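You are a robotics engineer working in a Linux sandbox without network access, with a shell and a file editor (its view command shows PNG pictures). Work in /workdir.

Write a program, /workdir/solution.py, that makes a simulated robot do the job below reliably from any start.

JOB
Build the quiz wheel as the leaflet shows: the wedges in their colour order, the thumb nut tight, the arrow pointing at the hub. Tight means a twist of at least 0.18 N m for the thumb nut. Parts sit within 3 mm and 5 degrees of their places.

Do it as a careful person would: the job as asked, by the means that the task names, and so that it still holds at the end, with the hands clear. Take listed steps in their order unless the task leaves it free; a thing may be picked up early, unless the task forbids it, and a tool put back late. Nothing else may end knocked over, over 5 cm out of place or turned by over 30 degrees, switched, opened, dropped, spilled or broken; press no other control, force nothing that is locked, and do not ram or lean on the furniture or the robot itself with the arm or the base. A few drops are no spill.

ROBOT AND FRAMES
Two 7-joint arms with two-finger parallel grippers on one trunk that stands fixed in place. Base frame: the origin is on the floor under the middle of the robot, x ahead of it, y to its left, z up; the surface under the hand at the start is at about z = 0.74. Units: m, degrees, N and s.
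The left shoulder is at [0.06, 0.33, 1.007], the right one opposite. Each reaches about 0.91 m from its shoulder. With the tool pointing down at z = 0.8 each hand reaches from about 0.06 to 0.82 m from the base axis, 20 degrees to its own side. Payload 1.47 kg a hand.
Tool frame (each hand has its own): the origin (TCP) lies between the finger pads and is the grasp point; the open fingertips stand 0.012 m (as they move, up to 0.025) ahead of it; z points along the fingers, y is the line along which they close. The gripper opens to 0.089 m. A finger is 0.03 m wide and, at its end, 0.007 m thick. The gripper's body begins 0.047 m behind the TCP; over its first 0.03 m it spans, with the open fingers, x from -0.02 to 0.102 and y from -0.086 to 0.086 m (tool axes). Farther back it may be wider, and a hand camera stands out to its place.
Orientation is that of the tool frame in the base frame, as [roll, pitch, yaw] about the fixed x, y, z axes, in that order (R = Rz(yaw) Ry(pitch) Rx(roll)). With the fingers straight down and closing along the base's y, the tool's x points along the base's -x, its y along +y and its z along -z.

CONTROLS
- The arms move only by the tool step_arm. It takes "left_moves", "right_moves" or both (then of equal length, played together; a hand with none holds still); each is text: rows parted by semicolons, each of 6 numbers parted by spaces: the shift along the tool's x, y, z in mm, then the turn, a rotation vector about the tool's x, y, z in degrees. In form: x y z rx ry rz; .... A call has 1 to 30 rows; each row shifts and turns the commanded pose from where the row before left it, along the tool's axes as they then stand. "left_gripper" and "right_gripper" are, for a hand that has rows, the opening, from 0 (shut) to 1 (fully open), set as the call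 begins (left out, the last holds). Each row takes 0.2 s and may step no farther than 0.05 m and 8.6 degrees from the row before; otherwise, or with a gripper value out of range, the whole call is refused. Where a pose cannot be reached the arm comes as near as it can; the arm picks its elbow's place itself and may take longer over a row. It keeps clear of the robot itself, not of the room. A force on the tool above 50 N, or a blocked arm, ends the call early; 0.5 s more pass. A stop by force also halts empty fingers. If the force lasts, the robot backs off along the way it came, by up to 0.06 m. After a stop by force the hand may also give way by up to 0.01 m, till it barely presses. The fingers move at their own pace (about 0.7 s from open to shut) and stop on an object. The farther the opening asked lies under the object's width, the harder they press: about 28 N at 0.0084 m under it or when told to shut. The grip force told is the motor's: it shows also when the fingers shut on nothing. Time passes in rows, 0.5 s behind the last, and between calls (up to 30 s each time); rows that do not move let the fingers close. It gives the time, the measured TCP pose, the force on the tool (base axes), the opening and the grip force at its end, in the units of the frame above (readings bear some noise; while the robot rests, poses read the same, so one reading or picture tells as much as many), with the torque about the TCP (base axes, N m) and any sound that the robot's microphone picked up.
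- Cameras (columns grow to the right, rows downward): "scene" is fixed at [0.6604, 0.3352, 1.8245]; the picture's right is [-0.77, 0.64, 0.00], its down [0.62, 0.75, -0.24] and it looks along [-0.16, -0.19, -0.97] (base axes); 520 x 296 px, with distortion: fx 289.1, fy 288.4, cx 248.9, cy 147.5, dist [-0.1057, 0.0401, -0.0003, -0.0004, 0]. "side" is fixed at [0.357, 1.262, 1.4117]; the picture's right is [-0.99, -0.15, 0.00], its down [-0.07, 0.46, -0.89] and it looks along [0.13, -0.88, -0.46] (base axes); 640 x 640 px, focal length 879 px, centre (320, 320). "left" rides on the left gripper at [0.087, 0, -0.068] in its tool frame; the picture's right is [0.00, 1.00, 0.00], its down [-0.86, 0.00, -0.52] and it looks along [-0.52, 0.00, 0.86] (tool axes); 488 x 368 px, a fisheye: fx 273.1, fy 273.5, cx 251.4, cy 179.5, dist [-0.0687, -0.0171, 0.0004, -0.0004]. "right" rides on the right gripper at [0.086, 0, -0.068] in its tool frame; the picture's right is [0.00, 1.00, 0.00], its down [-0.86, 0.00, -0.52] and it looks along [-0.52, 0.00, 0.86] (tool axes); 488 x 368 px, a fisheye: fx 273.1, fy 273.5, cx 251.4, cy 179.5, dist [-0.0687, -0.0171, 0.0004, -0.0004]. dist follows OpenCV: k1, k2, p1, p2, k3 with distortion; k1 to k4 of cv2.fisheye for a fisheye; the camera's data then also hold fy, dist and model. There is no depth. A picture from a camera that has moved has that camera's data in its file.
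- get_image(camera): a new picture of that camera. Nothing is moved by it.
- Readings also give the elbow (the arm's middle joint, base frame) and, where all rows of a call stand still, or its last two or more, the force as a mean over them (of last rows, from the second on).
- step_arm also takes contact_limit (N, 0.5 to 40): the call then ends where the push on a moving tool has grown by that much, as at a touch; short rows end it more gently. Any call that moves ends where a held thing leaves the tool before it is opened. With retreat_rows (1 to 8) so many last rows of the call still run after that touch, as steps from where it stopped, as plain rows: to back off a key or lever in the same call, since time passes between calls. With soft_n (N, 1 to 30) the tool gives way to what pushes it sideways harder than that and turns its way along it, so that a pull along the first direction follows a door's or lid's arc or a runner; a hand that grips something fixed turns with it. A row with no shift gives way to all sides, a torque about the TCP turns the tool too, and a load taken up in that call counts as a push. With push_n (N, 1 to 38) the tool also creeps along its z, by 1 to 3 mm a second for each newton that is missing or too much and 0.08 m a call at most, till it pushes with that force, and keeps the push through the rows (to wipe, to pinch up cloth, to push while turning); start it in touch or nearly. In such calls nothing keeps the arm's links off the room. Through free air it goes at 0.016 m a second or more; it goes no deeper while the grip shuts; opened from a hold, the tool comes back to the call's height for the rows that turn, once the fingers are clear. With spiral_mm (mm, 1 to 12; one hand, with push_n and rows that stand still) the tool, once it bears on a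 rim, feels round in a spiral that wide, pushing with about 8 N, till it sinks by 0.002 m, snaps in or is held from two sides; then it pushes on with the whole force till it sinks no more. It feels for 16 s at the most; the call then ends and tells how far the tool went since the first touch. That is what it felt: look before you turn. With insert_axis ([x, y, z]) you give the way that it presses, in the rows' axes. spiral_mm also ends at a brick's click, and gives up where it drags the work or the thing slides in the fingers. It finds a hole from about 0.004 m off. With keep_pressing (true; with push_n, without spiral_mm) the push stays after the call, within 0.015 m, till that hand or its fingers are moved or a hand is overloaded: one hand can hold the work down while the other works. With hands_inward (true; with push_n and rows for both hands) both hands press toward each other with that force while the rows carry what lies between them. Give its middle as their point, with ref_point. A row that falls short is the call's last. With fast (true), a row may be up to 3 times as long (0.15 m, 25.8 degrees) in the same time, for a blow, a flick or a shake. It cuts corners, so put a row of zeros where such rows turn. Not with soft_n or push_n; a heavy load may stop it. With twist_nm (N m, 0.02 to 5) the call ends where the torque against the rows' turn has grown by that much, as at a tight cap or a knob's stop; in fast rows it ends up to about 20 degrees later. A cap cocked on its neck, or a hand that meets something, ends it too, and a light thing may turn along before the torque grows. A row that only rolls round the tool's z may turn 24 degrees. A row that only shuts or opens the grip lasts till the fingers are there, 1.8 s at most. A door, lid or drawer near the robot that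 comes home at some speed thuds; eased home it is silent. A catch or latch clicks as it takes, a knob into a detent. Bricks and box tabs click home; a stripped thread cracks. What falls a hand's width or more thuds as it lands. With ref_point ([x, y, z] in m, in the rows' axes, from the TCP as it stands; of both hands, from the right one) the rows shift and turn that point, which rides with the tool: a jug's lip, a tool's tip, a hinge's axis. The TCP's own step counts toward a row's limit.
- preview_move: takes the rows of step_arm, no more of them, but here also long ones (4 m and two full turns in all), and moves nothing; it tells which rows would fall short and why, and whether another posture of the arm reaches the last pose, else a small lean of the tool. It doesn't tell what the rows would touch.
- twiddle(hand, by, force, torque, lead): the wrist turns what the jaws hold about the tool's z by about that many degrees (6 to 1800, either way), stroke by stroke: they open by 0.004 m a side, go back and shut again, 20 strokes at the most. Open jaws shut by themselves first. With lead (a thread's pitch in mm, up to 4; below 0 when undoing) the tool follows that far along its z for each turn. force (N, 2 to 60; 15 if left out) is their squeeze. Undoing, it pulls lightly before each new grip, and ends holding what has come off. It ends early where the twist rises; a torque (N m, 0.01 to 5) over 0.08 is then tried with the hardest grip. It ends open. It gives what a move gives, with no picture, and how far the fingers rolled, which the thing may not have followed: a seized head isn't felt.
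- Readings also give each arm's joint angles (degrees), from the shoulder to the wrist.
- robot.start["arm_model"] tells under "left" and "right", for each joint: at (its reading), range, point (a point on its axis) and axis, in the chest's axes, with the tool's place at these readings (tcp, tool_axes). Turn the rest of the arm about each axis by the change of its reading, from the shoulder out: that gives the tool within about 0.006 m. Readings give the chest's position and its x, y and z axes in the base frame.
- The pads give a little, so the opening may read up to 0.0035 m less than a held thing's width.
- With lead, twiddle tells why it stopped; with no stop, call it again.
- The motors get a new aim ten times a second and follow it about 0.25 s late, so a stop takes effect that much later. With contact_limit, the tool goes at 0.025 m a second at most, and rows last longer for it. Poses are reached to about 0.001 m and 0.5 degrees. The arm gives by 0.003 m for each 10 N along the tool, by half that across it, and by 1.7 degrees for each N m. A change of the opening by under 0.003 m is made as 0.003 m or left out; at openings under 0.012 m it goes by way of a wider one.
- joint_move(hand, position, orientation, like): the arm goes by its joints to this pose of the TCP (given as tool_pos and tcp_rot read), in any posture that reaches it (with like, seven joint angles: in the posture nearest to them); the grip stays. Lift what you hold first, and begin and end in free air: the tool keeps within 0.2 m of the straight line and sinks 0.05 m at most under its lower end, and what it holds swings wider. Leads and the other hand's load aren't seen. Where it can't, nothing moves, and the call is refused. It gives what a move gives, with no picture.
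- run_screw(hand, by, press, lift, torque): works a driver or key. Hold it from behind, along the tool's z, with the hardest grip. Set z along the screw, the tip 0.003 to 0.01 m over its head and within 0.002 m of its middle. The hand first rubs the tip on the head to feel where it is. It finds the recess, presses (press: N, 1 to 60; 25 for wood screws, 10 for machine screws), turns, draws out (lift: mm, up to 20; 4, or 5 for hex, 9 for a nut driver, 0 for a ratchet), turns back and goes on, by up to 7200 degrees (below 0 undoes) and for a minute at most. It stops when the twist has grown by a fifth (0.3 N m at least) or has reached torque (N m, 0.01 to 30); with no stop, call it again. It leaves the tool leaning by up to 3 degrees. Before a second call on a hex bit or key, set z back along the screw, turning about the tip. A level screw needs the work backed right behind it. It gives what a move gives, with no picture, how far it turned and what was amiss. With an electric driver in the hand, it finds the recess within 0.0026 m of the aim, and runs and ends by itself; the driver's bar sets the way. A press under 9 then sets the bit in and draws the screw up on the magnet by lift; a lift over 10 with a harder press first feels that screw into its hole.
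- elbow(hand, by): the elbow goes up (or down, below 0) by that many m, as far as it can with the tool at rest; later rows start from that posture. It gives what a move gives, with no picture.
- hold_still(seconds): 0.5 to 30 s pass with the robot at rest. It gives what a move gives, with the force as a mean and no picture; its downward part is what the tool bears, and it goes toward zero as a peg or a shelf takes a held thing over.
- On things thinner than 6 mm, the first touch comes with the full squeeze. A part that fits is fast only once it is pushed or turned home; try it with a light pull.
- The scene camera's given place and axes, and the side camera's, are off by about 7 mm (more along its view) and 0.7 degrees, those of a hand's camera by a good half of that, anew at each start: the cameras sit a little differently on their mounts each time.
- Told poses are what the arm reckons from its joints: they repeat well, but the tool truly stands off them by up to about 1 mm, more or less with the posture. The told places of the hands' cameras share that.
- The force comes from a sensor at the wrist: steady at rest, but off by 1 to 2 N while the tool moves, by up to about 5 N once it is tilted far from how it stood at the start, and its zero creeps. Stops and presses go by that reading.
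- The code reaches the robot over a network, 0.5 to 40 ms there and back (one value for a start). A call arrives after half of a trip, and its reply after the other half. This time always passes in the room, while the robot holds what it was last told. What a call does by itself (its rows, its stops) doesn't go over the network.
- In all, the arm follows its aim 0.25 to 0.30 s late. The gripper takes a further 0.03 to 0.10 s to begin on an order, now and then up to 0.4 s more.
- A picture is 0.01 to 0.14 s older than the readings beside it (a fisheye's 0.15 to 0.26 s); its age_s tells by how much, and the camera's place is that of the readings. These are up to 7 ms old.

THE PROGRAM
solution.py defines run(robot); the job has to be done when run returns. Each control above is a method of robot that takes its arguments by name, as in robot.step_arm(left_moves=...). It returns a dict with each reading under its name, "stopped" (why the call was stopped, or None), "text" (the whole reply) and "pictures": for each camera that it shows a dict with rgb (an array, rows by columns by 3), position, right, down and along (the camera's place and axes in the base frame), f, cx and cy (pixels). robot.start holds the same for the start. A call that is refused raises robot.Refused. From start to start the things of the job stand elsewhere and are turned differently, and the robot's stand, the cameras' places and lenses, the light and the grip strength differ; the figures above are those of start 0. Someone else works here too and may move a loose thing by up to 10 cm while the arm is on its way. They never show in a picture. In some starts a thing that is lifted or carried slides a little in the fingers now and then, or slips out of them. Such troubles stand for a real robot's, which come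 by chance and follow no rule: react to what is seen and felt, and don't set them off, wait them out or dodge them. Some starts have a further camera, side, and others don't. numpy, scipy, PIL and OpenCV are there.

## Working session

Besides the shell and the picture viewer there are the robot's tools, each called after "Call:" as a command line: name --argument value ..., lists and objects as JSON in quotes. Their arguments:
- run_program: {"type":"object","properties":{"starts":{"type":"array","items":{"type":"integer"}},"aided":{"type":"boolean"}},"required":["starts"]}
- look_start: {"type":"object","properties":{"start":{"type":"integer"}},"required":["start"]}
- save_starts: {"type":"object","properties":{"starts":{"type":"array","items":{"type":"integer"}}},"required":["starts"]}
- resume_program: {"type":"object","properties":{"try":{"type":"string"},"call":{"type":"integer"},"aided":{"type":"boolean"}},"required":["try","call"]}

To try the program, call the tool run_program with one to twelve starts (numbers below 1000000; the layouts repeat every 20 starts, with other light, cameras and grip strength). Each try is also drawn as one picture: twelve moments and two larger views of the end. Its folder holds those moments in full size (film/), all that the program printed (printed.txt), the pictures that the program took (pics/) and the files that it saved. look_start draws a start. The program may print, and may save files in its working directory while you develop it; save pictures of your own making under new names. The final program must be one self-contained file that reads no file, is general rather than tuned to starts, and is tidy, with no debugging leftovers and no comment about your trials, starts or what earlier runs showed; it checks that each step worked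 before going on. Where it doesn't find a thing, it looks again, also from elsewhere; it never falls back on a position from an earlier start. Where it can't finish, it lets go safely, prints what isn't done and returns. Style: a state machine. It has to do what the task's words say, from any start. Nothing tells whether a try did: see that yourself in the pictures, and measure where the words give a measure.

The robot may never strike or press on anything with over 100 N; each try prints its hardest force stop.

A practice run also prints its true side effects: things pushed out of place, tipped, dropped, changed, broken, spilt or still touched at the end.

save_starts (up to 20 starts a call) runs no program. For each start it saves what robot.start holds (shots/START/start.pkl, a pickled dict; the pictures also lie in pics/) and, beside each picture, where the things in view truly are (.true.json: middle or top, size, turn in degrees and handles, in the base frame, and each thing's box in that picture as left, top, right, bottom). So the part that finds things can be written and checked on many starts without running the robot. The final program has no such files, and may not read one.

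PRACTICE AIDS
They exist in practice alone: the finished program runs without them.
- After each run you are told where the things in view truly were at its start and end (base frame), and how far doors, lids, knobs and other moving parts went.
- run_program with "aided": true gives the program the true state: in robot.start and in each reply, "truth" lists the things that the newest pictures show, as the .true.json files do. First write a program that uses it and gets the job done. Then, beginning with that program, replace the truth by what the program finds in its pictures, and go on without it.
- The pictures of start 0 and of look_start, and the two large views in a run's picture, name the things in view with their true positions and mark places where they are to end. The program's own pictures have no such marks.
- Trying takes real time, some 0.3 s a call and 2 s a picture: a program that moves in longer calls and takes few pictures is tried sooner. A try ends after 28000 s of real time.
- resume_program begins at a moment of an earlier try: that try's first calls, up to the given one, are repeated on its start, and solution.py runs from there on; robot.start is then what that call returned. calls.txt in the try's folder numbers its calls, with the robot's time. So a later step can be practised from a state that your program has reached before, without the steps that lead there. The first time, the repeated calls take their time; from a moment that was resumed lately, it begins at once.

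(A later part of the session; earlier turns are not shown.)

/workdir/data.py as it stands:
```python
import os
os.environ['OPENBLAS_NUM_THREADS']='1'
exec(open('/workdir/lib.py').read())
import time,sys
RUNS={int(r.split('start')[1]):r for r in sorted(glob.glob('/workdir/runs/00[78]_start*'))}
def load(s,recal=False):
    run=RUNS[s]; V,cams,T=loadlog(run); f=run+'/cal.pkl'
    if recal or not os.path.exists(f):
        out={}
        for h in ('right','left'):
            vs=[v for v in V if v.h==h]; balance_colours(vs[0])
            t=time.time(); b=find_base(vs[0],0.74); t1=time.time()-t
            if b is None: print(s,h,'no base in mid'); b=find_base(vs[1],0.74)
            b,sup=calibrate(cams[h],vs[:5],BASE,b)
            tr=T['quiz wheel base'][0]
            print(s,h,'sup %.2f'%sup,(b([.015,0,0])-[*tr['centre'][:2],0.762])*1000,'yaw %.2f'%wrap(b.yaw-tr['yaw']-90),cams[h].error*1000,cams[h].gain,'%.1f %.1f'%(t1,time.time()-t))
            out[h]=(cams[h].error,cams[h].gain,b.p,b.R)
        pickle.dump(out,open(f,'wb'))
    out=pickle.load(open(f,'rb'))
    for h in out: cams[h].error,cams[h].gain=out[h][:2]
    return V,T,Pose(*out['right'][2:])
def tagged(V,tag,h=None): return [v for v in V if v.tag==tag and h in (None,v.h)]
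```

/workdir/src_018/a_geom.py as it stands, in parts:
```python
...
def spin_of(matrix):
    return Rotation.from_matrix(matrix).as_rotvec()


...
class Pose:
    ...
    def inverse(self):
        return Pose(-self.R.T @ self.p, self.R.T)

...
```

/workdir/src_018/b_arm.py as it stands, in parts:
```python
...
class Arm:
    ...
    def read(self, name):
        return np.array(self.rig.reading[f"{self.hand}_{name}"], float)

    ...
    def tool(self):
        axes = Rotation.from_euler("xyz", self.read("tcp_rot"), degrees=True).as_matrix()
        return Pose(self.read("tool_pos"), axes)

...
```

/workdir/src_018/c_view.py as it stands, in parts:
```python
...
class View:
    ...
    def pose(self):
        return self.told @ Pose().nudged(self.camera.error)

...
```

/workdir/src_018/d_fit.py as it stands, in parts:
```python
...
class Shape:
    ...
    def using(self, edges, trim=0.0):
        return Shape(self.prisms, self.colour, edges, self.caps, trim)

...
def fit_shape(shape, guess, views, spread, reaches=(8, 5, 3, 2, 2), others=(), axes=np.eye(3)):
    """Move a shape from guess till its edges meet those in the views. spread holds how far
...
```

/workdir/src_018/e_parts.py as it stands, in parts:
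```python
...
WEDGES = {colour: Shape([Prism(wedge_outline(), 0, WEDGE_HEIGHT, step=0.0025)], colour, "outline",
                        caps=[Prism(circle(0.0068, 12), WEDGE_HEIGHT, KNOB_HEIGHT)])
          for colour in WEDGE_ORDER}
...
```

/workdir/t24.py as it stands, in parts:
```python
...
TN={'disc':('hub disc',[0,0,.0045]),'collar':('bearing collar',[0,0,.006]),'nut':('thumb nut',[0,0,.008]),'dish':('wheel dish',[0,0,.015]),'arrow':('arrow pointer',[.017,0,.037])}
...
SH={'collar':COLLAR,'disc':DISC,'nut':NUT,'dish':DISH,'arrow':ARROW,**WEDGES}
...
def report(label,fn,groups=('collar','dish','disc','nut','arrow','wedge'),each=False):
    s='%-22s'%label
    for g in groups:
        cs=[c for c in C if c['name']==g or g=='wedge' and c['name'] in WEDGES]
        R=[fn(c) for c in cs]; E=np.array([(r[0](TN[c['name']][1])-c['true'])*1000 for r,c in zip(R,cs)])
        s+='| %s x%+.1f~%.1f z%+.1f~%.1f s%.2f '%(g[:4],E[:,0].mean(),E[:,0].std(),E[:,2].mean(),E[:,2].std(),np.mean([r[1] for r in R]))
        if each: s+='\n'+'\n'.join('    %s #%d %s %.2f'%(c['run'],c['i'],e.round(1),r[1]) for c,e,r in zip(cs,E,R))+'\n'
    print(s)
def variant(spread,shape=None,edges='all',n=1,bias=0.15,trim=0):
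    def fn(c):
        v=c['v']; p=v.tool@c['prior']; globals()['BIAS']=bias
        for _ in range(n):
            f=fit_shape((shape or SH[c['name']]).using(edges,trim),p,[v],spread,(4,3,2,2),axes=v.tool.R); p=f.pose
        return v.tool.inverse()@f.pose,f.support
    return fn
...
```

View /workdir/v/a.png

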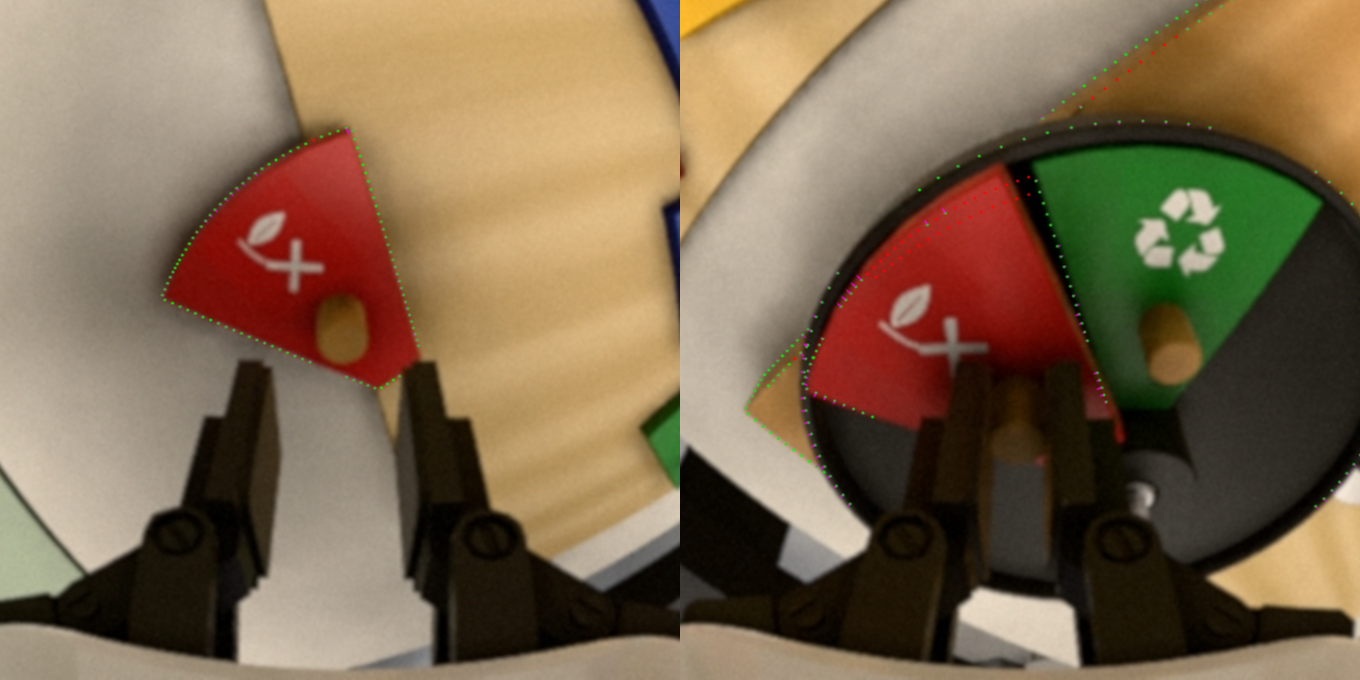

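```bash
cd /workdir; cat > t31.py <<'E'
import os; os.environ['P']='017,018'
__name__='x'; exec(open('t24.py').read())
for c in C:
    if c['name'] not in WEDGES: continue
    v=c['v']; s=''; sups=[]
    for e in ('outline','top'):
        sh=SH[c['name']].using(e)
        f=fit_shape(sh,v.tool@c['prior'],[v],[.001,.0005,.001,1,2,3],(4,3,2,2),axes=v.tool.R); sups.append(f.support)
        g=fit_shape(sh,v.tool@c['prior'],[v],[.003,.001,.003,3,8,8],(14,10,7,5,3,2,2),axes=v.tool.R)
        for h in (f,g):
            p=v.tool.inverse()@h.pose; s+=' | %.2f t%.0f %s %s'%(h.support,h.pose.tilt,((p(TN[c['name']][1])-c['true'])*1000).round(1),np.degrees(spin_of(p.R@c['nom'].R.T)).round().astype(int))
    if sups[0]<0.85 or c['tilt']>2: print(c['run'][6:],c['i'],c['name'][0],'tilt',c['tilt'],s)
for e in ('outline','top'):
  for sp in ([.001,.0005,.001,1,2,3],[.002,.0005,.002,2,3,3]): report(e,variant(sp,None,e),('wedge',))
E
python3 t31.py
```

```text
art1 41 r tilt 2  | 0.77 t1 [ 0.8 -1.   0.8] [-1 -1  2] | 0.76 t1 [ 0.6 -1.2  1.3] [-2 -1  2] | 0.90 t2 [ 0.9 -0.8  0.4] [-1  0  2] | 0.90 t1 [ 0.9 -1.1  0.6] [-2 -1  2]
art1 96 b tilt 3  | 1.00 t2 [-1.2 -0.2  1.2] [ 0 -1  0] | 1.00 t2 [-1.3 -0.2  1.3] [ 0 -1  0] | 0.80 t2 [-1.6 -0.2  1.4] [ 0 -1  0] | 0.88 t1 [ 3.7 -0.2 -2.1] [ 0 -1  0]
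art17 65 r tilt 3  | 0.99 t1 [0.3 0.2 0.3] [ 0 -1 -3] | 0.99 t2 [0.3 0.1 0.3] [ 0 -2 -3] | 0.83 t1 [ 0.5  0.2 -0.1] [-1 -1 -3] | 0.96 t6 [1.8 0.1 0.7] [-1 -6 -5]
art17 72 y tilt 0  | 0.76 t2 [ 0.5 -0.2 -1.2] [ 0 -2  0] | 0.78 t0 [ 1.   0.1 -2.4] [ 1 -4  0] | 0.45 t2 [ 0.6 -0.2 -1.3] [ 0 -2  0] | 0.41 t0 [ 0.8 -0.  -2.2] [ 1 -4  0]
art18 41 r tilt 1  | 0.62 t1 [-1.5 -0.6 -0.1] [0 0 1] | 0.78 t1 [-0.2 -0.6  1.2] [-1 -2  3] | 0.78 t1 [-0.  -0.5  0.5] [-1 -1  3] | 0.85 t3 [-0.2 -0.8  1.3] [-2 -3  3]
art18 85 b tilt 3  | 0.74 t0 [ 0.5 -1.1 -2.3] [ 0 -2  0] | 1.00 t2 [-0.1 -0.6 -0. ] [-1 -5  1] | 0.62 t0 [ 0.8 -1.1 -2.4] [ 0 -2  0] | 0.94 t4 [ 3.7 -0.3 -2.3] [ 1 -6  1]
art19 44 y tilt 3  | 0.95 t2 [ 0.2 -0.4  0.2] [ 0 -1  0] | 0.96 t1 [ 0.1 -0.5  0.5] [ 0 -2 -1] | 0.66 t2 [-0.2 -0.5 -0. ] [-1 -1  0] | 0.91 t4 [2.8 1.1 1.2] [ 3 -6 -1]
art19 51 b tilt 3  | 0.99 t2 [-0.5  0.6  0.5] [ 0 -1  0] | 1.00 t2 [-0.6  0.5  0.6] [-1  0  0] | 0.80 t2 [-0.5  0.6  0.5] [0 0 0] | 0.88 t2 [ 4.5  0.8 -3. ] [ 0 -1  0]
art19 81 b tilt 3  | 1.00 t2 [-0.1  0.3 -0.1] [ 0 -1  0] | 1.00 t2 [-0.2  0.3  0.1] [ 0 -1  0] | 0.69 t2 [-0.3  0.2 -0.1] [0 0 0] | 0.86 t2 [ 4.6  0.6 -3.1] [ 2 -2  0]
art3 41 r tilt 3  | 1.00 t3 [-0.3 -0.5  0.7] [0 0 0] | 1.00 t3 [-0.3 -0.5  0.8] [0 0 0] | 0.63 t3 [ 0.  -0.5  0.5] [0 0 0] | 0.87 t2 [ 4.4 -0.7 -2.4] [-1 -1  0]
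art100 27 g tilt 3  | 0.00 t0 [-83.5  -0.1  -2.7] [0 0 0] | 0.00 t0 [-83.5  -0.1  -2.7] [0 0 0] | 0.00 t0 [-83.5  -0.1  -2.7] [0 0 0] | 0.00 t0 [-83.5  -0.1  -2.7] [0 0 0]
art100 33 r tilt 4  | 0.00 t0 [347.7   0.8  -3.4] [0 0 0] | 0.00 t0 [347.7   0.8  -3.4] [0 0 0] | 0.00 t0 [347.7   0.8  -3.4] [0 0 0] | 0.00 t0 [347.7   0.8  -3.4] [0 0 0]
art100 35 r tilt 4  | 0.00 t0 [347.1   0.5  -2.1] [0 0 0] | 0.00 t0 [347.1   0.5  -2.1] [0 0 0] | 0.00 t0 [347.1   0.5  -2.1] [0 0 0] | 0.00 t0 [347.1   0.5  -2.1] [0 0 0]
art100 37 r tilt 6  | 0.00 t0 [347.6   0.1  -1.8] [0 0 0] | 0.00 t0 [347.6   0.1  -1.8] [0 0 0] | 0.00 t0 [347.6   0.1  -1.8] [0 0 0] | 0.00 t0 [347.6   0.1  -1.8] [0 0 0]
art100 48 r tilt 2  | 0.00 t0 [346.8  -0.4  -1.9] [0 0 0] | 0.00 t0 [346.8  -0.4  -1.9] [0 0 0] | 0.00 t0 [346.8  -0.4  -1.9] [0 0 0] | 0.00 t0 [346.8  -0.4  -1.9] [0 0 0]
art100 58 y tilt 2  | 0.00 t0 [154.7   0.2  -1.8] [0 0 0] | 0.00 t0 [154.7   0.2  -1.8] [0 0 0] | 0.00 t0 [154.7   0.2  -1.8] [0 0 0] | 0.00 t0 [154.7   0.2  -1.8] [0 0 0]
art100 64 b tilt 1  | 0.00 t0 [-321.7    0.8   -1.5] [0 0 0] | 0.00 t0 [-321.7    0.8   -1.5] [0 0 0] | 0.00 t0 [-321.7    0.8   -1.5] [0 0 0] | 0.00 t0 [-321.7    0.8   -1.5] [0 0 0]
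art100 70 g tilt 1  | 0.00 t0 [-297.2    1.    -1.4] [0 0 0] | 0.00 t0 [-297.2    1.    -1.4] [0 0 0] | 0.00 t0 [-297.2    1.    -1.4] [0 0 0] | 0.00 t0 [-297.2    1.    -1.4] [0 0 0]
art100 76 r tilt 1  | 0.00 t0 [-265.8    0.1   -1.2] [0 0 0] | 0.00 t0 [-265.8    0.1   -1.2] [0 0 0] | 0.00 t0 [-265.8    0.1   -1.2] [0 0 0] | 0.00 t0 [-265.8    0.1   -1.2] [0 0 0]
art100 84 y tilt 0  | 0.00 t0 [-197.6    0.7   -1.5] [0 0 0] | 0.00 t0 [-197.6    0.7   -1.5] [0 0 0] | 0.00 t0 [-197.6    0.7   -1.5] [0 0 0] | 0.00 t0 [-197.6    0.7   -1.5] [0 0 0]
art100 90 b tilt 1  | 0.00 t0 [-112.2   -0.1   -1.5] [0 0 0] | 0.00 t0 [-112.2   -0.1   -1.5] [0 0 0] | 0.00 t0 [-112.2   -0.1   -1.5] [0 0 0] | 0.00 t0 [-112.2   -0.1   -1.5] [0 0 0]
art102 63 g tilt 1  | 0.00 t0 [-76.8   0.6  -1.8] [0 0 0] | 0.00 t0 [-76.8   0.6  -1.8] [0 0 0] | 0.00 t0 [-76.8   0.6  -1.8] [0 0 0] | 0.00 t0 [-76.8   0.6  -1.8] [0 0 0]
art102 69 r tilt 1  | 0.00 t0 [139.8   0.6  -1.4] [0 0 0] | 0.00 t0 [139.8   0.6  -1.4] [0 0 0] | 0.00 t0 [139.8   0.6  -1.4] [0 0 0] | 0.00 t0 [139.8   0.6  -1.4] [0 0 0]
art102 76 r tilt 2  | 0.24 t1 [-7.5 -0.6 -2.3] [ 0 -1 -2] | 0.99 t2 [-1.  -0.1  1.2] [-1 -2 -2] | 0.28 t0 [-8.2 -0.7 -2.6] [ 0  0 -2] | 0.99 t2 [-1.7  0.1  2. ] [ 0 -3 -2]
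art102 82 y tilt 1  | 0.00 t0 [157.6   0.1  -0.9] [0 0 0] | 0.00 t0 [157.6   0.1  -0.9] [0 0 0] | 0.00 t0 [157.6   0.1  -0.9] [0 0 0] | 0.00 t0 [157.6   0.1  -0.9] [0 0 0]
art102 94 b tilt 0  | 0.00 t0 [-215.4   -0.1   -0.1] [0 0 0] | 0.00 t0 [-215.4   -0.1   -0.1] [0 0 0] | 0.00 t0 [-215.4   -0.1   -0.1] [0 0 0] | 0.00 t0 [-215.4   -0.1   -0.1] [0 0 0]
art102 100 g tilt 1  | 0.00 t0 [-415.1   -0.9   -2. ] [0 0 0] | 0.00 t0 [-415.1   -0.9   -2. ] [0 0 0] | 0.00 t0 [-415.1   -0.9   -2. ] [0 0 0] | 0.00 t0 [-415.1   -0.9   -2. ] [0 0 0]
art102 112 r tilt 1  | 0.00 t0 [-365.8   -0.4   -1.4] [0 0 0] | 0.00 t0 [-365.8   -0.4   -1.4] [0 0 0] | 0.00 t0 [-365.8   -0.4   -1.4] [0 0 0] | 0.00 t0 [-365.8   -0.4   -1.4] [0 0 0]
art102 120 y tilt 1  | 0.00 t0 [-186.     0.3   -1.5] [0 0 0] | 0.00 t0 [-186.     0.3   -1.5] [0 0 0] | 0.00 t0 [-186.     0.3   -1.5] [0 0 0] | 0.00 t0 [-186.     0.3   -1.5] [0 0 0]
art102 129 b tilt 0  | 0.00 t0 [-97.9   0.4  -0.9] [0 0 0] | 0.58 t10 [-94.4   0.2   2.8] [  0 -10  -1] | 0.00 t0 [-97.9   0.4  -0.9] [0 0 0] | 0.29 t3 [-98.9   0.4  -1.8] [0 3 0]
art102 137 b tilt 1  | 0.00 t0 [-204.    -0.    -0.2] [0 0 0] | 0.00 t0 [-204.    -0.    -0.2] [0 0 0] | 0.00 t0 [-204.    -0.    -0.2] [0 0 0] | 0.00 t0 [-204.    -0.    -0.2] [0 0 0]
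art102 139 b tilt 1  | 0.00 t1 [-204.4   -0.2   -0.7] [0 0 0] | 0.00 t1 [-204.4   -0.2   -0.7] [0 0 0] | 0.00 t1 [-204.4   -0.2   -0.7] [0 0 0] | 0.00 t1 [-204.4   -0.2   -0.7] [0 0 0]
art104 39 r tilt 2  | 0.32 t1 [-4.   0.9 -1.1] [ 0 -1  1] | 0.98 t1 [ 0.6  0.4 -0.7] [ 0 -1  1] | 0.35 t1 [-4.   0.9 -1.2] [ 0 -1  1] | 0.88 t5 [ 3.2  0.3 -1.2] [ 2 -4  1]
art104 45 y tilt 1  | 0.00 t0 [-124.6    0.2   -0.8] [0 0 0] | 0.00 t0 [-124.6    0.2   -0.8] [0 0 0] | 0.00 t0 [-124.6    0.2   -0.8] [0 0 0] | 0.00 t0 [-124.6    0.2   -0.8] [0 0 0]
art104 51 b tilt 2  | 0.00 t0 [-283.    -0.6   -1.1] [0 0 0] | 0.00 t0 [-283.    -0.6   -1.1] [0 0 0] | 0.00 t0 [-283.    -0.6   -1.1] [0 0 0] | 0.00 t0 [-283.    -0.6   -1.1] [0 0 0]
art104 57 g tilt 0  | 0.00 t0 [-308.2   -0.7   -0.2] [0 0 0] | 0.00 t0 [-308.2   -0.7   -0.2] [0 0 0] | 0.00 t0 [-308.2   -0.7   -0.2] [0 0 0] | 0.00 t0 [-308.2   -0.7   -0.2] [0 0 0]
art104 63 r tilt 3  | 0.00 t0 [-401.1    0.4   -1.3] [0 0 0] | 0.00 t0 [-401.1    0.4   -1.3] [0 0 0] | 0.00 t0 [-401.1    0.4   -1.3] [0 0 0] | 0.00 t0 [-401.1    0.4   -1.3] [0 0 0]
art104 77 y tilt 1  | 0.00 t0 [-246.6   -0.2   -0.7] [0 0 0] | 0.00 t0 [-246.6   -0.2   -0.7] [0 0 0] | 0.00 t0 [-246.6   -0.2   -0.7] [0 0 0] | 0.00 t0 [-246.6   -0.2   -0.7] [0 0 0]
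art104 85 b tilt 1  | 0.00 t0 [190.2  -0.   -0.5] [0 0 0] | 0.00 t0 [190.2  -0.   -0.5] [0 0 0] | 0.00 t0 [190.2  -0.   -0.5] [0 0 0] | 0.00 t0 [190.2  -0.   -0.5] [0 0 0]
art105 31 g tilt 1  | 0.00 t0 [-66.6   0.3  -0.6] [0 0 0] | 0.00 t0 [-66.6   0.3  -0.6] [0 0 0] | 0.00 t0 [-66.6   0.3  -0.6] [0 0 0] | 0.57 t3 [-67.4   0.5  -1.4] [0 3 1]
art105 37 r tilt 2  | 0.00 t0 [198.5  -0.2  -0.7] [0 0 0] | 0.00 t0 [198.5  -0.2  -0.7] [0 0 0] | 0.00 t0 [198.5  -0.2  -0.7] [0 0 0] | 0.00 t0 [198.5  -0.2  -0.7] [0 0 0]
art105 45 y tilt 1  | 0.00 t0 [177.3  -1.   -0.6] [0 0 0] | 0.00 t0 [177.3  -1.   -0.6] [0 0 0] | 0.00 t0 [177.3  -1.   -0.6] [0 0 0] | 0.00 t0 [177.3  -1.   -0.6] [0 0 0]
art105 51 b tilt 1  | 0.00 t0 [-336.2    0.2    0.1] [0 0 0] | 0.00 t0 [-336.2    0.2    0.1] [0 0 0] | 0.00 t0 [-336.2    0.2    0.1] [0 0 0] | 0.00 t0 [-336.2    0.2    0.1] [0 0 0]
art105 63 g tilt 1  | 0.00 t0 [-387.4    1.     0.1] [0 0 0] | 0.00 t0 [-387.4    1.     0.1] [0 0 0] | 0.00 t0 [-387.4    1.     0.1] [0 0 0] | 0.00 t0 [-387.4    1.     0.1] [0 0 0]
art105 69 r tilt 1  | 0.02 t0 [-31.    0.6   0.7] [ 0 -1 -1] | 0.04 t2 [-32.7   0.9  -0.4] [0 2 0] | 0.05 t0 [-31.7   0.8   0.3] [0 0 0] | 0.07 t3 [-33.    1.   -0.5] [ 1  2 -1]
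art105 77 y tilt 0  | 0.00 t0 [-233.3   -0.1   -0.4] [0 0 0] | 0.00 t0 [-233.3   -0.1   -0.4] [0 0 0] | 0.00 t0 [-233.3   -0.1   -0.4] [0 0 0] | 0.00 t0 [-233.3   -0.1   -0.4] [0 0 0]
art105 83 b tilt 1  | 0.00 t0 [-289.7    0.2    0.1] [0 0 0] | 0.00 t0 [-289.7    0.2    0.1] [0 0 0] | 0.00 t0 [-289.7    0.2    0.1] [0 0 0] | 0.00 t0 [-289.7    0.2    0.1] [0 0 0]
art107 27 g tilt 1  | 0.19 t0 [21.7  0.7 -1.6] [0 0 0] | 0.19 t0 [21.7  0.7 -1.5] [0 0 0] | 0.27 t0 [21.6  0.7 -1.6] [0 0 0] | 0.27 t1 [21.5  0.7 -1.6] [0 1 0]
art107 33 r tilt 1  | 0.00 t0 [334.8   0.5  -2.4] [0 0 0] | 0.00 t0 [334.8   0.5  -2.4] [0 0 0] | 0.00 t0 [334.8   0.5  -2.4] [0 0 0] | 0.00 t0 [334.8   0.5  -2.4] [0 0 0]
art107 40 r tilt 7  | 0.32 t0 [-5.8  1.3 -3.1] [ 0  0 -2] | 0.97 t5 [0.2 0.5 0.5] [ 0 -5 -2] | 0.34 t0 [-6.   1.4 -3.2] [ 0  0 -2] | 0.86 t5 [0.1 0.6 0.7] [ 0 -5 -2]
art107 47 r tilt 1  | 0.66 t1 [ 0.6 -0.8 -1.7] [0 1 3] | 0.81 t4 [ 0.1 -1.4  0. ] [-2  2  3] | 0.90 t1 [ 1.3 -0.1 -0.5] [-1  0  5] | 0.93 t3 [ 2.6 -0.1  0.3] [ 0 -4  3]
art107 53 y tilt 3  | 0.00 t0 [148.1   0.2  -2.1] [0 0 0] | 0.00 t0 [148.1   0.2  -2.1] [0 0 0] | 0.00 t0 [148.1   0.2  -2.1] [0 0 0] | 0.00 t0 [148.1   0.2  -2.1] [0 0 0]
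art107 62 y tilt 1  | 0.27 t0 [-3.3 -0.8 -1.8] [0 0 1] | 0.98 t1 [ 0.8 -0.5  1.2] [ 0 -1  1] | 0.19 t0 [-2.5 -0.5 -1.3] [0 0 2] | 0.91 t5 [3.3 1.1 1. ] [ 3 -4  1]
art107 68 b tilt 2  | 0.00 t0 [-300.6    0.8   -2. ] [0 0 0] | 0.00 t0 [-300.6    0.8   -2. ] [0 0 0] | 0.00 t0 [-300.6    0.8   -2. ] [0 0 0] | 0.00 t0 [-300.6    0.8   -2. ] [0 0 0]
art107 76 g tilt 2  | 0.00 t0 [-495.7    0.1   -1.7] [0 0 0] | 0.00 t0 [-495.7    0.1   -1.7] [0 0 0] | 0.00 t0 [-495.7    0.1   -1.7] [0 0 0] | 0.00 t0 [-495.7    0.1   -1.7] [0 0 0]
art107 82 r tilt 1  | 0.00 t0 [-248.8    0.4   -1.6] [0 0 0] | 0.00 t0 [-248.8    0.4   -1.6] [0 0 0] | 0.00 t0 [-248.8    0.4   -1.6] [0 0 0] | 0.00 t0 [-248.8    0.4   -1.6] [0 0 0]
art107 92 y tilt 0  | 0.00 t0 [-160.3   -0.    -0.8] [0 0 0] | 0.00 t0 [-160.3   -0.    -0.8] [0 0 0] | 0.00 t0 [-160.3   -0.    -0.8] [0 0 0] | 0.00 t0 [-160.3   -0.    -0.8] [0 0 0]
art107 98 b tilt 1  | 0.00 t0 [-110.     0.6   -1.2] [0 0 0] | 0.00 t0 [-110.     0.6   -1.2] [0 0 0] | 0.00 t0 [-110.     0.6   -1.2] [0 0 0] | 0.00 t0 [-110.     0.6   -1.2] [0 0 0]
art108 28 g tilt 0  | 0.23 t1 [19.2  0.3 -1.4] [0 0 0] | 0.23 t0 [19.3  0.3 -1.7] [0 0 0] | 0.29 t1 [19.2  0.3 -1.4] [0 0 0] | 0.28 t1 [19.2  0.3 -1.8] [ 0 -1  1]
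art108 34 r tilt 1  | 0.09 t0 [55.8 -0.9 -1.6] [0 0 0] | 0.11 t1 [56.3 -1.5 -0.4] [-1  0 -1] | 0.10 t0 [55.8 -1.  -1.6] [0 0 0] | 0.11 t1 [56.1 -1.5 -0.6] [-1  1 -1]
art108 40 y tilt 2  | 0.00 t0 [144.5  -0.1  -1.4] [0 0 0] | 0.00 t0 [144.5  -0.1  -1.4] [0 0 0] | 0.00 t0 [144.5  -0.1  -1.4] [0 0 0] | 0.00 t0 [144.5  -0.1  -1.4] [0 0 0]
art108 46 b tilt 0  | 0.00 t0 [-245.     0.6   -0.3] [0 0 0] | 0.00 t0 [-245.     0.6   -0.3] [0 0 0] | 0.00 t0 [-245.     0.6   -0.3] [0 0 0] | 0.00 t0 [-245.     0.6   -0.3] [0 0 0]
art108 58 g tilt 0  | 0.00 t0 [-463.2   -0.2   -0.7] [0 0 0] | 0.00 t0 [-463.2   -0.2   -0.7] [0 0 0] | 0.00 t0 [-463.2   -0.2   -0.7] [0 0 0] | 0.00 t0 [-463.2   -0.2   -0.7] [0 0 0]
art108 64 r tilt 0  | 0.00 t0 [-421.7   -0.2   -0.1] [0 0 0] | 0.00 t0 [-421.7   -0.2   -0.1] [0 0 0] | 0.00 t0 [-421.7   -0.2   -0.1] [0 0 0] | 0.00 t0 [-421.7   -0.2   -0.1] [0 0 0]
art108 70 y tilt 1  | 0.00 t0 [-91.6  -0.8  -1.2] [0 0 0] | 0.47 t10 [-87.7  -0.6   2.5] [  0 -10   1] | 0.00 t0 [-91.6  -0.8  -1.2] [0 0 0] | 0.00 t0 [-91.6  -0.8  -1.2] [0 0 0]
art108 76 b tilt 1  | 0.05 t0 [62.4 -0.6 -0.2] [0 0 0] | 0.03 t0 [62.5 -0.4 -0.2] [0 0 1] | 0.05 t0 [62.4 -0.6 -0.2] [0 0 0] | 0.04 t0 [62.6 -0.9 -0.1] [ 0  0 -2]
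art110 27 g tilt 1  | 0.20 t0 [-28.9   0.   -1.1] [ 0  0 -2] | 0.21 t2 [-30.3  -0.4  -1.2] [-1  2 -2] | 0.23 t1 [-29.1   0.   -1.3] [ 0  1 -2] | 0.27 t2 [-29.8  -0.2  -1.2] [ 0  2 -2]
art110 33 r tilt 1  | 0.02 t0 [40.5 -0.1 -1.6] [0 0 0] | 0.02 t1 [39.8  0.1 -2.5] [ 0 -1  3] | 0.02 t0 [40.4 -0.1 -1.7] [0 0 0] | 0.03 t0 [39.3 -0.2 -2.6] [0 0 0]
art110 39 y tilt 1  | 0.00 t0 [-178.8   -0.6   -0.5] [0 0 0] | 0.00 t0 [-178.8   -0.6   -0.5] [0 0 0] | 0.00 t0 [-178.8   -0.6   -0.5] [0 0 0] | 0.00 t0 [-178.8   -0.6   -0.5] [0 0 0]
art110 45 b tilt 0  | 0.00 t0 [-285.3   -0.3   -1.3] [0 0 0] | 0.00 t0 [-285.3   -0.3   -1.3] [0 0 0] | 0.00 t0 [-285.3   -0.3   -1.3] [0 0 0] | 0.00 t0 [-285.3   -0.3   -1.3] [0 0 0]
art110 61 g tilt 0  | 0.00 t0 [-498.1    0.2   -1.2] [0 0 0] | 0.00 t0 [-498.1    0.2   -1.2] [0 0 0] | 0.00 t0 [-498.1    0.2   -1.2] [0 0 0] | 0.00 t0 [-498.1    0.2   -1.2] [0 0 0]
art110 73 r tilt 0  | 0.00 t0 [-581.1   -0.6   -1. ] [0 0 0] | 0.00 t0 [-581.1   -0.6   -1. ] [0 0 0] | 0.00 t0 [-581.1   -0.6   -1. ] [0 0 0] | 0.00 t0 [-581.1   -0.6   -1. ] [0 0 0]
art110 86 y tilt 1  | 0.00 t0 [-204.8    0.1   -1.4] [0 0 0] | 0.00 t0 [-204.8    0.1   -1.4] [0 0 0] | 0.00 t0 [-204.8    0.1   -1.4] [0 0 0] | 0.00 t0 [-204.8    0.1   -1.4] [0 0 0]
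art110 92 b tilt 0  | 0.00 t0 [-132.1    0.    -0.8] [0 0 0] | 0.00 t0 [-132.1    0.    -0.8] [0 0 0] | 0.00 t0 [-132.1    0.    -0.8] [0 0 0] | 0.00 t0 [-132.1    0.    -0.8] [0 0 0]
art112 29 g tilt 1  | 0.00 t0 [23.4 -1.2 -1.7] [0 0 0] | 0.28 t1 [19.  -4.3 -1.3] [-1  1 -2] | 0.01 t0 [23.5 -1.2 -1.7] [0 0 0] | 0.01 t0 [23.5 -1.2 -1.6] [0 0 0]
art112 35 r tilt 1  | 0.00 t0 [47.3 -1.4 -0.3] [0 0 0] | 0.00 t0 [47.3 -1.4 -0.3] [0 0 0] | 0.01 t0 [47.4 -1.4 -0.3] [0 0 0] | 0.01 t0 [47.4 -1.4 -0.3] [0 0 0]
art112 41 g tilt 4  | 0.38 t1 [-3.2 -1.2 -1.7] [0 1 0] | 0.89 t4 [-0.3 -0.8  0.9] [-1 -4  1] | 0.36 t1 [-3.2 -1.2 -1.7] [0 1 0] | 0.99 t4 [-1.3 -0.4  1.9] [ 0 -4  1]
art112 47 y tilt 5  | 0.00 t0 [-95.7  -0.2  -2.2] [0 0 0] | 0.14 t2 [-94.2  -1.1  -1.6] [ 0 -2 -7] | 0.00 t0 [-95.8  -0.2  -2.2] [0 0 0] | 0.00 t0 [-95.8  -0.2  -2.2] [0 0 0]
art112 53 b tilt 1  | 0.00 t0 [-341.4   -0.7   -0.6] [0 0 0] | 0.00 t0 [-341.4   -0.7   -0.6] [0 0 0] | 0.00 t0 [-341.4   -0.7   -0.6] [0 0 0] | 0.00 t0 [-341.4   -0.7   -0.6] [0 0 0]
art112 59 g tilt 1  | 0.00 t0 [-298.3   -0.2   -0.5] [0 0 0] | 0.00 t0 [-298.3   -0.2   -0.5] [0 0 0] | 0.00 t0 [-298.3   -0.2   -0.5] [0 0 0] | 0.00 t0 [-298.3   -0.2   -0.5] [0 0 0]
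art112 71 r tilt 0  | 0.00 t0 [-363.1   -0.4   -0.3] [0 0 0] | 0.00 t0 [-363.1   -0.4   -0.3] [0 0 0] | 0.00 t0 [-363.1   -0.4   -0.3] [0 0 0] | 0.00 t0 [-363.1   -0.4   -0.3] [0 0 0]
art112 81 y tilt 0  | 0.00 t0 [-97.7  -0.8  -0.9] [0 0 0] | 0.57 t11 [-93.7  -1.    3.1] [  0 -11  -1] | 0.00 t0 [-97.7  -0.8  -0.9] [0 0 0] | 0.00 t0 [-97.7  -0.8  -0.9] [0 0 0]
art112 87 b tilt 1  | 0.00 t0 [-101.1   -0.7   -0.1] [0 0 0] | 0.00 t0 [-101.1   -0.7   -0.1] [0 0 0] | 0.00 t0 [-101.1   -0.7   -0.1] [0 0 0] | 0.00 t0 [-101.1   -0.7   -0.1] [0 0 0]
art113 27 g tilt 3  | 0.05 t1 [-34.4   0.2  -2.2] [0 1 1] | 0.20 t3 [-33.7   0.5  -2. ] [-1  3  5] | 0.09 t1 [-33.7   0.3  -1.7] [0 0 0] | 0.24 t6 [-30.8   1.   -0.3] [ 0 -6  5]
art113 33 r tilt 3  | 0.01 t0 [34.8  0.2 -2.3] [0 0 0] | 0.04 t3 [32.5 -0.5 -3.2] [  1   3 -10] | 0.04 t0 [35.1  0.3 -2.1] [0 0 0] | 0.06 t2 [33.3 -0.3 -2.8] [ 1  2 -8]
art113 39 y tilt 1  | 0.00 t0 [-164.1    1.1   -1.6] [0 0 0] | 0.00 t0 [-164.1    1.1   -1.6] [0 0 0] | 0.00 t0 [-164.1    1.1   -1.6] [0 0 0] | 0.00 t0 [-164.1    1.1   -1.6] [0 0 0]
art113 45 b tilt 0  | 0.00 t0 [-290.     0.4   -1.3] [0 0 0] | 0.00 t0 [-290.     0.4   -1.3] [0 0 0] | 0.00 t0 [-290.     0.4   -1.3] [0 0 0] | 0.00 t0 [-290.     0.4   -1.3] [0 0 0]
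art113 51 g tilt 0  | 0.00 t0 [-292.6    0.    -1.2] [0 0 0] | 0.00 t0 [-292.6    0.    -1.2] [0 0 0] | 0.00 t0 [-292.6    0.    -1.2] [0 0 0] | 0.00 t0 [-292.6    0.    -1.2] [0 0 0]
art113 69 r tilt 1  | 0.00 t0 [-418.7   -0.3   -1. ] [0 0 0] | 0.00 t0 [-418.7   -0.3   -1. ] [0 0 0] | 0.00 t0 [-418.7   -0.3   -1. ] [0 0 0] | 0.00 t0 [-418.7   -0.3   -1. ] [0 0 0]
art113 75 y tilt 1  | 0.00 t0 [-204.9   -0.7   -0.8] [0 0 0] | 0.00 t0 [-204.9   -0.7   -0.8] [0 0 0] | 0.00 t0 [-204.9   -0.7   -0.8] [0 0 0] | 0.00 t0 [-204.9   -0.7   -0.8] [0 0 0]
art113 81 b tilt 1  | 0.00 t0 [-126.5    0.1   -0.6] [0 0 0] | 0.00 t0 [-126.5    0.1   -0.6] [0 0 0] | 0.00 t0 [-126.5    0.1   -0.6] [0 0 0] | 0.00 t0 [-126.5    0.1   -0.6] [0 0 0]
art115 31 g tilt 4  | 0.00 t0 [-46.8   0.1  -2.4] [0 0 0] | 0.00 t0 [-46.8   0.1  -2.4] [0 0 0] | 0.00 t0 [-46.8   0.1  -2.4] [0 0 0] | 0.00 t0 [-46.8   0.1  -2.4] [0 0 0]
art115 43 r tilt 2  | 0.00 t0 [284.1   0.5  -1.9] [0 0 0] | 0.00 t0 [284.1   0.5  -1.9] [0 0 0] | 0.00 t0 [284.1   0.5  -1.9] [0 0 0] | 0.00 t0 [284.1   0.5  -1.9] [0 0 0]
art115 49 y tilt 2  | 0.00 t0 [156.5   0.8  -2.4] [0 0 0] | 0.00 t0 [156.5   0.8  -2.4] [0 0 0] | 0.00 t0 [156.5   0.8  -2.4] [0 0 0] | 0.00 t0 [156.5   0.8  -2.4] [0 0 0]
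art115 55 b tilt 1  | 0.00 t0 [-306.7    0.3   -0.8] [0 0 0] | 0.00 t0 [-306.7    0.3   -0.8] [0 0 0] | 0.00 t0 [-306.7    0.3   -0.8] [0 0 0] | 0.00 t0 [-306.7    0.3   -0.8] [0 0 0]
art115 61 g tilt 0  | 0.00 t0 [-277.5    0.1   -1.2] [0 0 0] | 0.00 t0 [-277.5    0.1   -1.2] [0 0 0] | 0.00 t0 [-277.5    0.1   -1.2] [0 0 0] | 0.00 t0 [-277.5    0.1   -1.2] [0 0 0]
art115 67 r tilt 2  | 0.00 t0 [-255.2    0.2   -1.3] [0 0 0] | 0.00 t0 [-255.2    0.2   -1.3] [0 0 0] | 0.00 t0 [-255.2    0.2   -1.3] [0 0 0] | 0.00 t0 [-255.2    0.2   -1.3] [0 0 0]
art115 73 y tilt 1  | 0.00 t0 [-58.3   0.6  -1.3] [0 0 0] | 0.00 t0 [-58.3   0.6  -1.3] [0 0 0] | 0.00 t0 [-58.3   0.6  -1.3] [0 0 0] | 0.57 t6 [-60.4   0.3  -3. ] [ 0  6 -2]
art115 79 b tilt 1  | 0.00 t0 [-120.5    0.2   -0.3] [0 0 0] | 0.00 t0 [-120.5    0.2   -0.3] [0 0 0] | 0.00 t0 [-120.5    0.2   -0.3] [0 0 0] | 0.00 t0 [-120.5    0.2   -0.3] [0 0 0]
art116 121 g tilt 1  | 0.19 t0 [17.2 -0.6 -0.4] [ 0  0 -1] | 0.19 t0 [17.3 -0.5 -0.3] [ 0  0 -1] | 0.25 t0 [17.1 -0.6 -0.5] [ 0  0 -1] | 0.26 t1 [16.9 -0.7 -0.6] [ 0 -1  0]
art116 133 r tilt 0  | 0.00 t0 [362.   -0.5  -0.8] [0 0 0] | 0.00 t0 [362.   -0.5  -0.8] [0 0 0] | 0.00 t0 [362.   -0.5  -0.8] [0 0 0] | 0.00 t0 [362.   -0.5  -0.8] [0 0 0]
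art116 139 y tilt 1  | 0.00 t0 [180.9  -1.9  -1.2] [0 0 0] | 0.00 t0 [180.9  -1.9  -1.2] [0 0 0] | 0.00 t0 [180.9  -1.9  -1.2] [0 0 0] | 0.00 t0 [180.9  -1.9  -1.2] [0 0 0]
art116 145 b tilt 0  | 0.00 t0 [-331.1    0.7   -0. ] [0 0 0] | 0.00 t0 [-331.1    0.7   -0. ] [0 0 0] | 0.00 t0 [-331.1    0.7   -0. ] [0 0 0] | 0.00 t0 [-331.1    0.7   -0. ] [0 0 0]
art116 151 g tilt 0  | 0.00 t0 [-411.8    0.1   -0.2] [0 0 0] | 0.00 t0 [-411.8    0.1   -0.2] [0 0 0] | 0.00 t0 [-411.8    0.1   -0.2] [0 0 0] | 0.00 t0 [-411.8    0.1   -0.2] [0 0 0]
art116 195 r tilt 0  | 0.00 t0 [-140.3   -0.2    0. ] [0 0 0] | 0.00 t0 [-140.3   -0.2    0. ] [0 0 0] | 0.00 t0 [-140.3   -0.2    0. ] [0 0 0] | 0.00 t0 [-140.3   -0.2    0. ] [0 0 0]
art116 209 y tilt 2  | 0.00 t0 [-224.7    0.4   -0.7] [0 0 0] | 0.00 t0 [-224.7    0.4   -0.7] [0 0 0] | 0.00 t0 [-224.7    0.4   -0.7] [0 0 0] | 0.00 t0 [-224.7    0.4   -0.7] [0 0 0]
art116 215 b tilt 1  | 0.59 t1 [-80.    0.2  -0.5] [0 1 0] | 0.67 t2 [-80.    0.2  -0.4] [0 2 0] | 0.00 t0 [-79.4   0.2   0.1] [0 0 0] | 0.55 t7 [-77.1  -0.1   2.2] [ 0 -7 -2]
art116 217 b tilt 3  | 0.54 t0 [-79.9  -0.8  -2.2] [0 0 0] | 0.58 t0 [-79.9  -0.8  -2.3] [0 0 0] | 0.00 t0 [-79.9  -0.8  -2.3] [0 0 0] | 0.59 t8 [-77.2  -1.3   0.3] [ 0 -8 -3]
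art116 225 b tilt 1  | 0.00 t0 [-86.6  -0.8   0.2] [0 0 0] | 0.58 t4 [-85.2  -1.    1.4] [ 0 -4 -1] | 0.00 t0 [-86.6  -0.8   0.2] [0 0 0] | 0.00 t0 [-86.6  -0.8   0.2] [0 0 0]
art119 27 g tilt 1  | 0.00 t0 [-145.    -0.7   -0. ] [0 0 0] | 0.00 t0 [-145.    -0.7   -0. ] [0 0 0] | 0.00 t0 [-145.    -0.7   -0. ] [0 0 0] | 0.00 t0 [-145.    -0.7   -0. ] [0 0 0]
art119 33 r tilt 0  | 0.00 t0 [311.2  -0.2  -0.5] [0 0 0] | 0.00 t0 [311.2  -0.2  -0.5] [0 0 0] | 0.00 t0 [311.2  -0.2  -0.5] [0 0 0] | 0.00 t0 [311.2  -0.2  -0.5] [0 0 0]
art119 39 y tilt 1  | 0.00 t0 [157.1  -0.5   0. ] [0 0 0] | 0.00 t0 [157.1  -0.5   0. ] [0 0 0] | 0.00 t0 [157.1  -0.5   0. ] [0 0 0] | 0.00 t0 [157.1  -0.5   0. ] [0 0 0]
art119 45 b tilt 0  | 0.00 t0 [-217.6   -0.7   -0.4] [0 0 0] | 0.00 t0 [-217.6   -0.7   -0.4] [0 0 0] | 0.00 t0 [-217.6   -0.7   -0.4] [0 0 0] | 0.00 t0 [-217.6   -0.7   -0.4] [0 0 0]
art119 51 g tilt 1  | 0.00 t0 [-260.5   -0.3   -0.9] [0 0 0] | 0.00 t0 [-260.5   -0.3   -0.9] [0 0 0] | 0.00 t0 [-260.5   -0.3   -0.9] [0 0 0] | 0.00 t0 [-260.5   -0.3   -0.9] [0 0 0]
art119 57 r tilt 1  | 0.00 t0 [-78.5  -0.6  -0.7] [0 0 0] | 0.00 t0 [-78.5  -0.6  -0.7] [0 0 0] | 0.00 t0 [-78.5  -0.6  -0.7] [0 0 0] | 0.00 t0 [-78.5  -0.6  -0.7] [0 0 0]
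art119 65 y tilt 1  | 0.00 t0 [-194.8   -0.3   -0.9] [0 0 0] | 0.00 t0 [-194.8   -0.3   -0.9] [0 0 0] | 0.00 t0 [-194.8   -0.3   -0.9] [0 0 0] | 0.00 t0 [-194.8   -0.3   -0.9] [0 0 0]
art119 71 b tilt 1  | 0.00 t0 [-131.2   -0.9    0.1] [0 0 0] | 0.00 t0 [-131.2   -0.9    0.1] [0 0 0] | 0.00 t0 [-131.2   -0.9    0.1] [0 0 0] | 0.00 t0 [-131.2   -0.9    0.1] [0 0 0]
outline               | wedg x-67.2~175.1 z-0.7~0.9 s0.40 
outline               | wedg x-67.2~175.1 z-0.6~1.0 s0.40 
top                   | wedg x-67.2~175.1 z-0.6~0.9 s0.31 
top                   | wedg x-67.2~175.1 z-0.6~1.0 s0.31 
```

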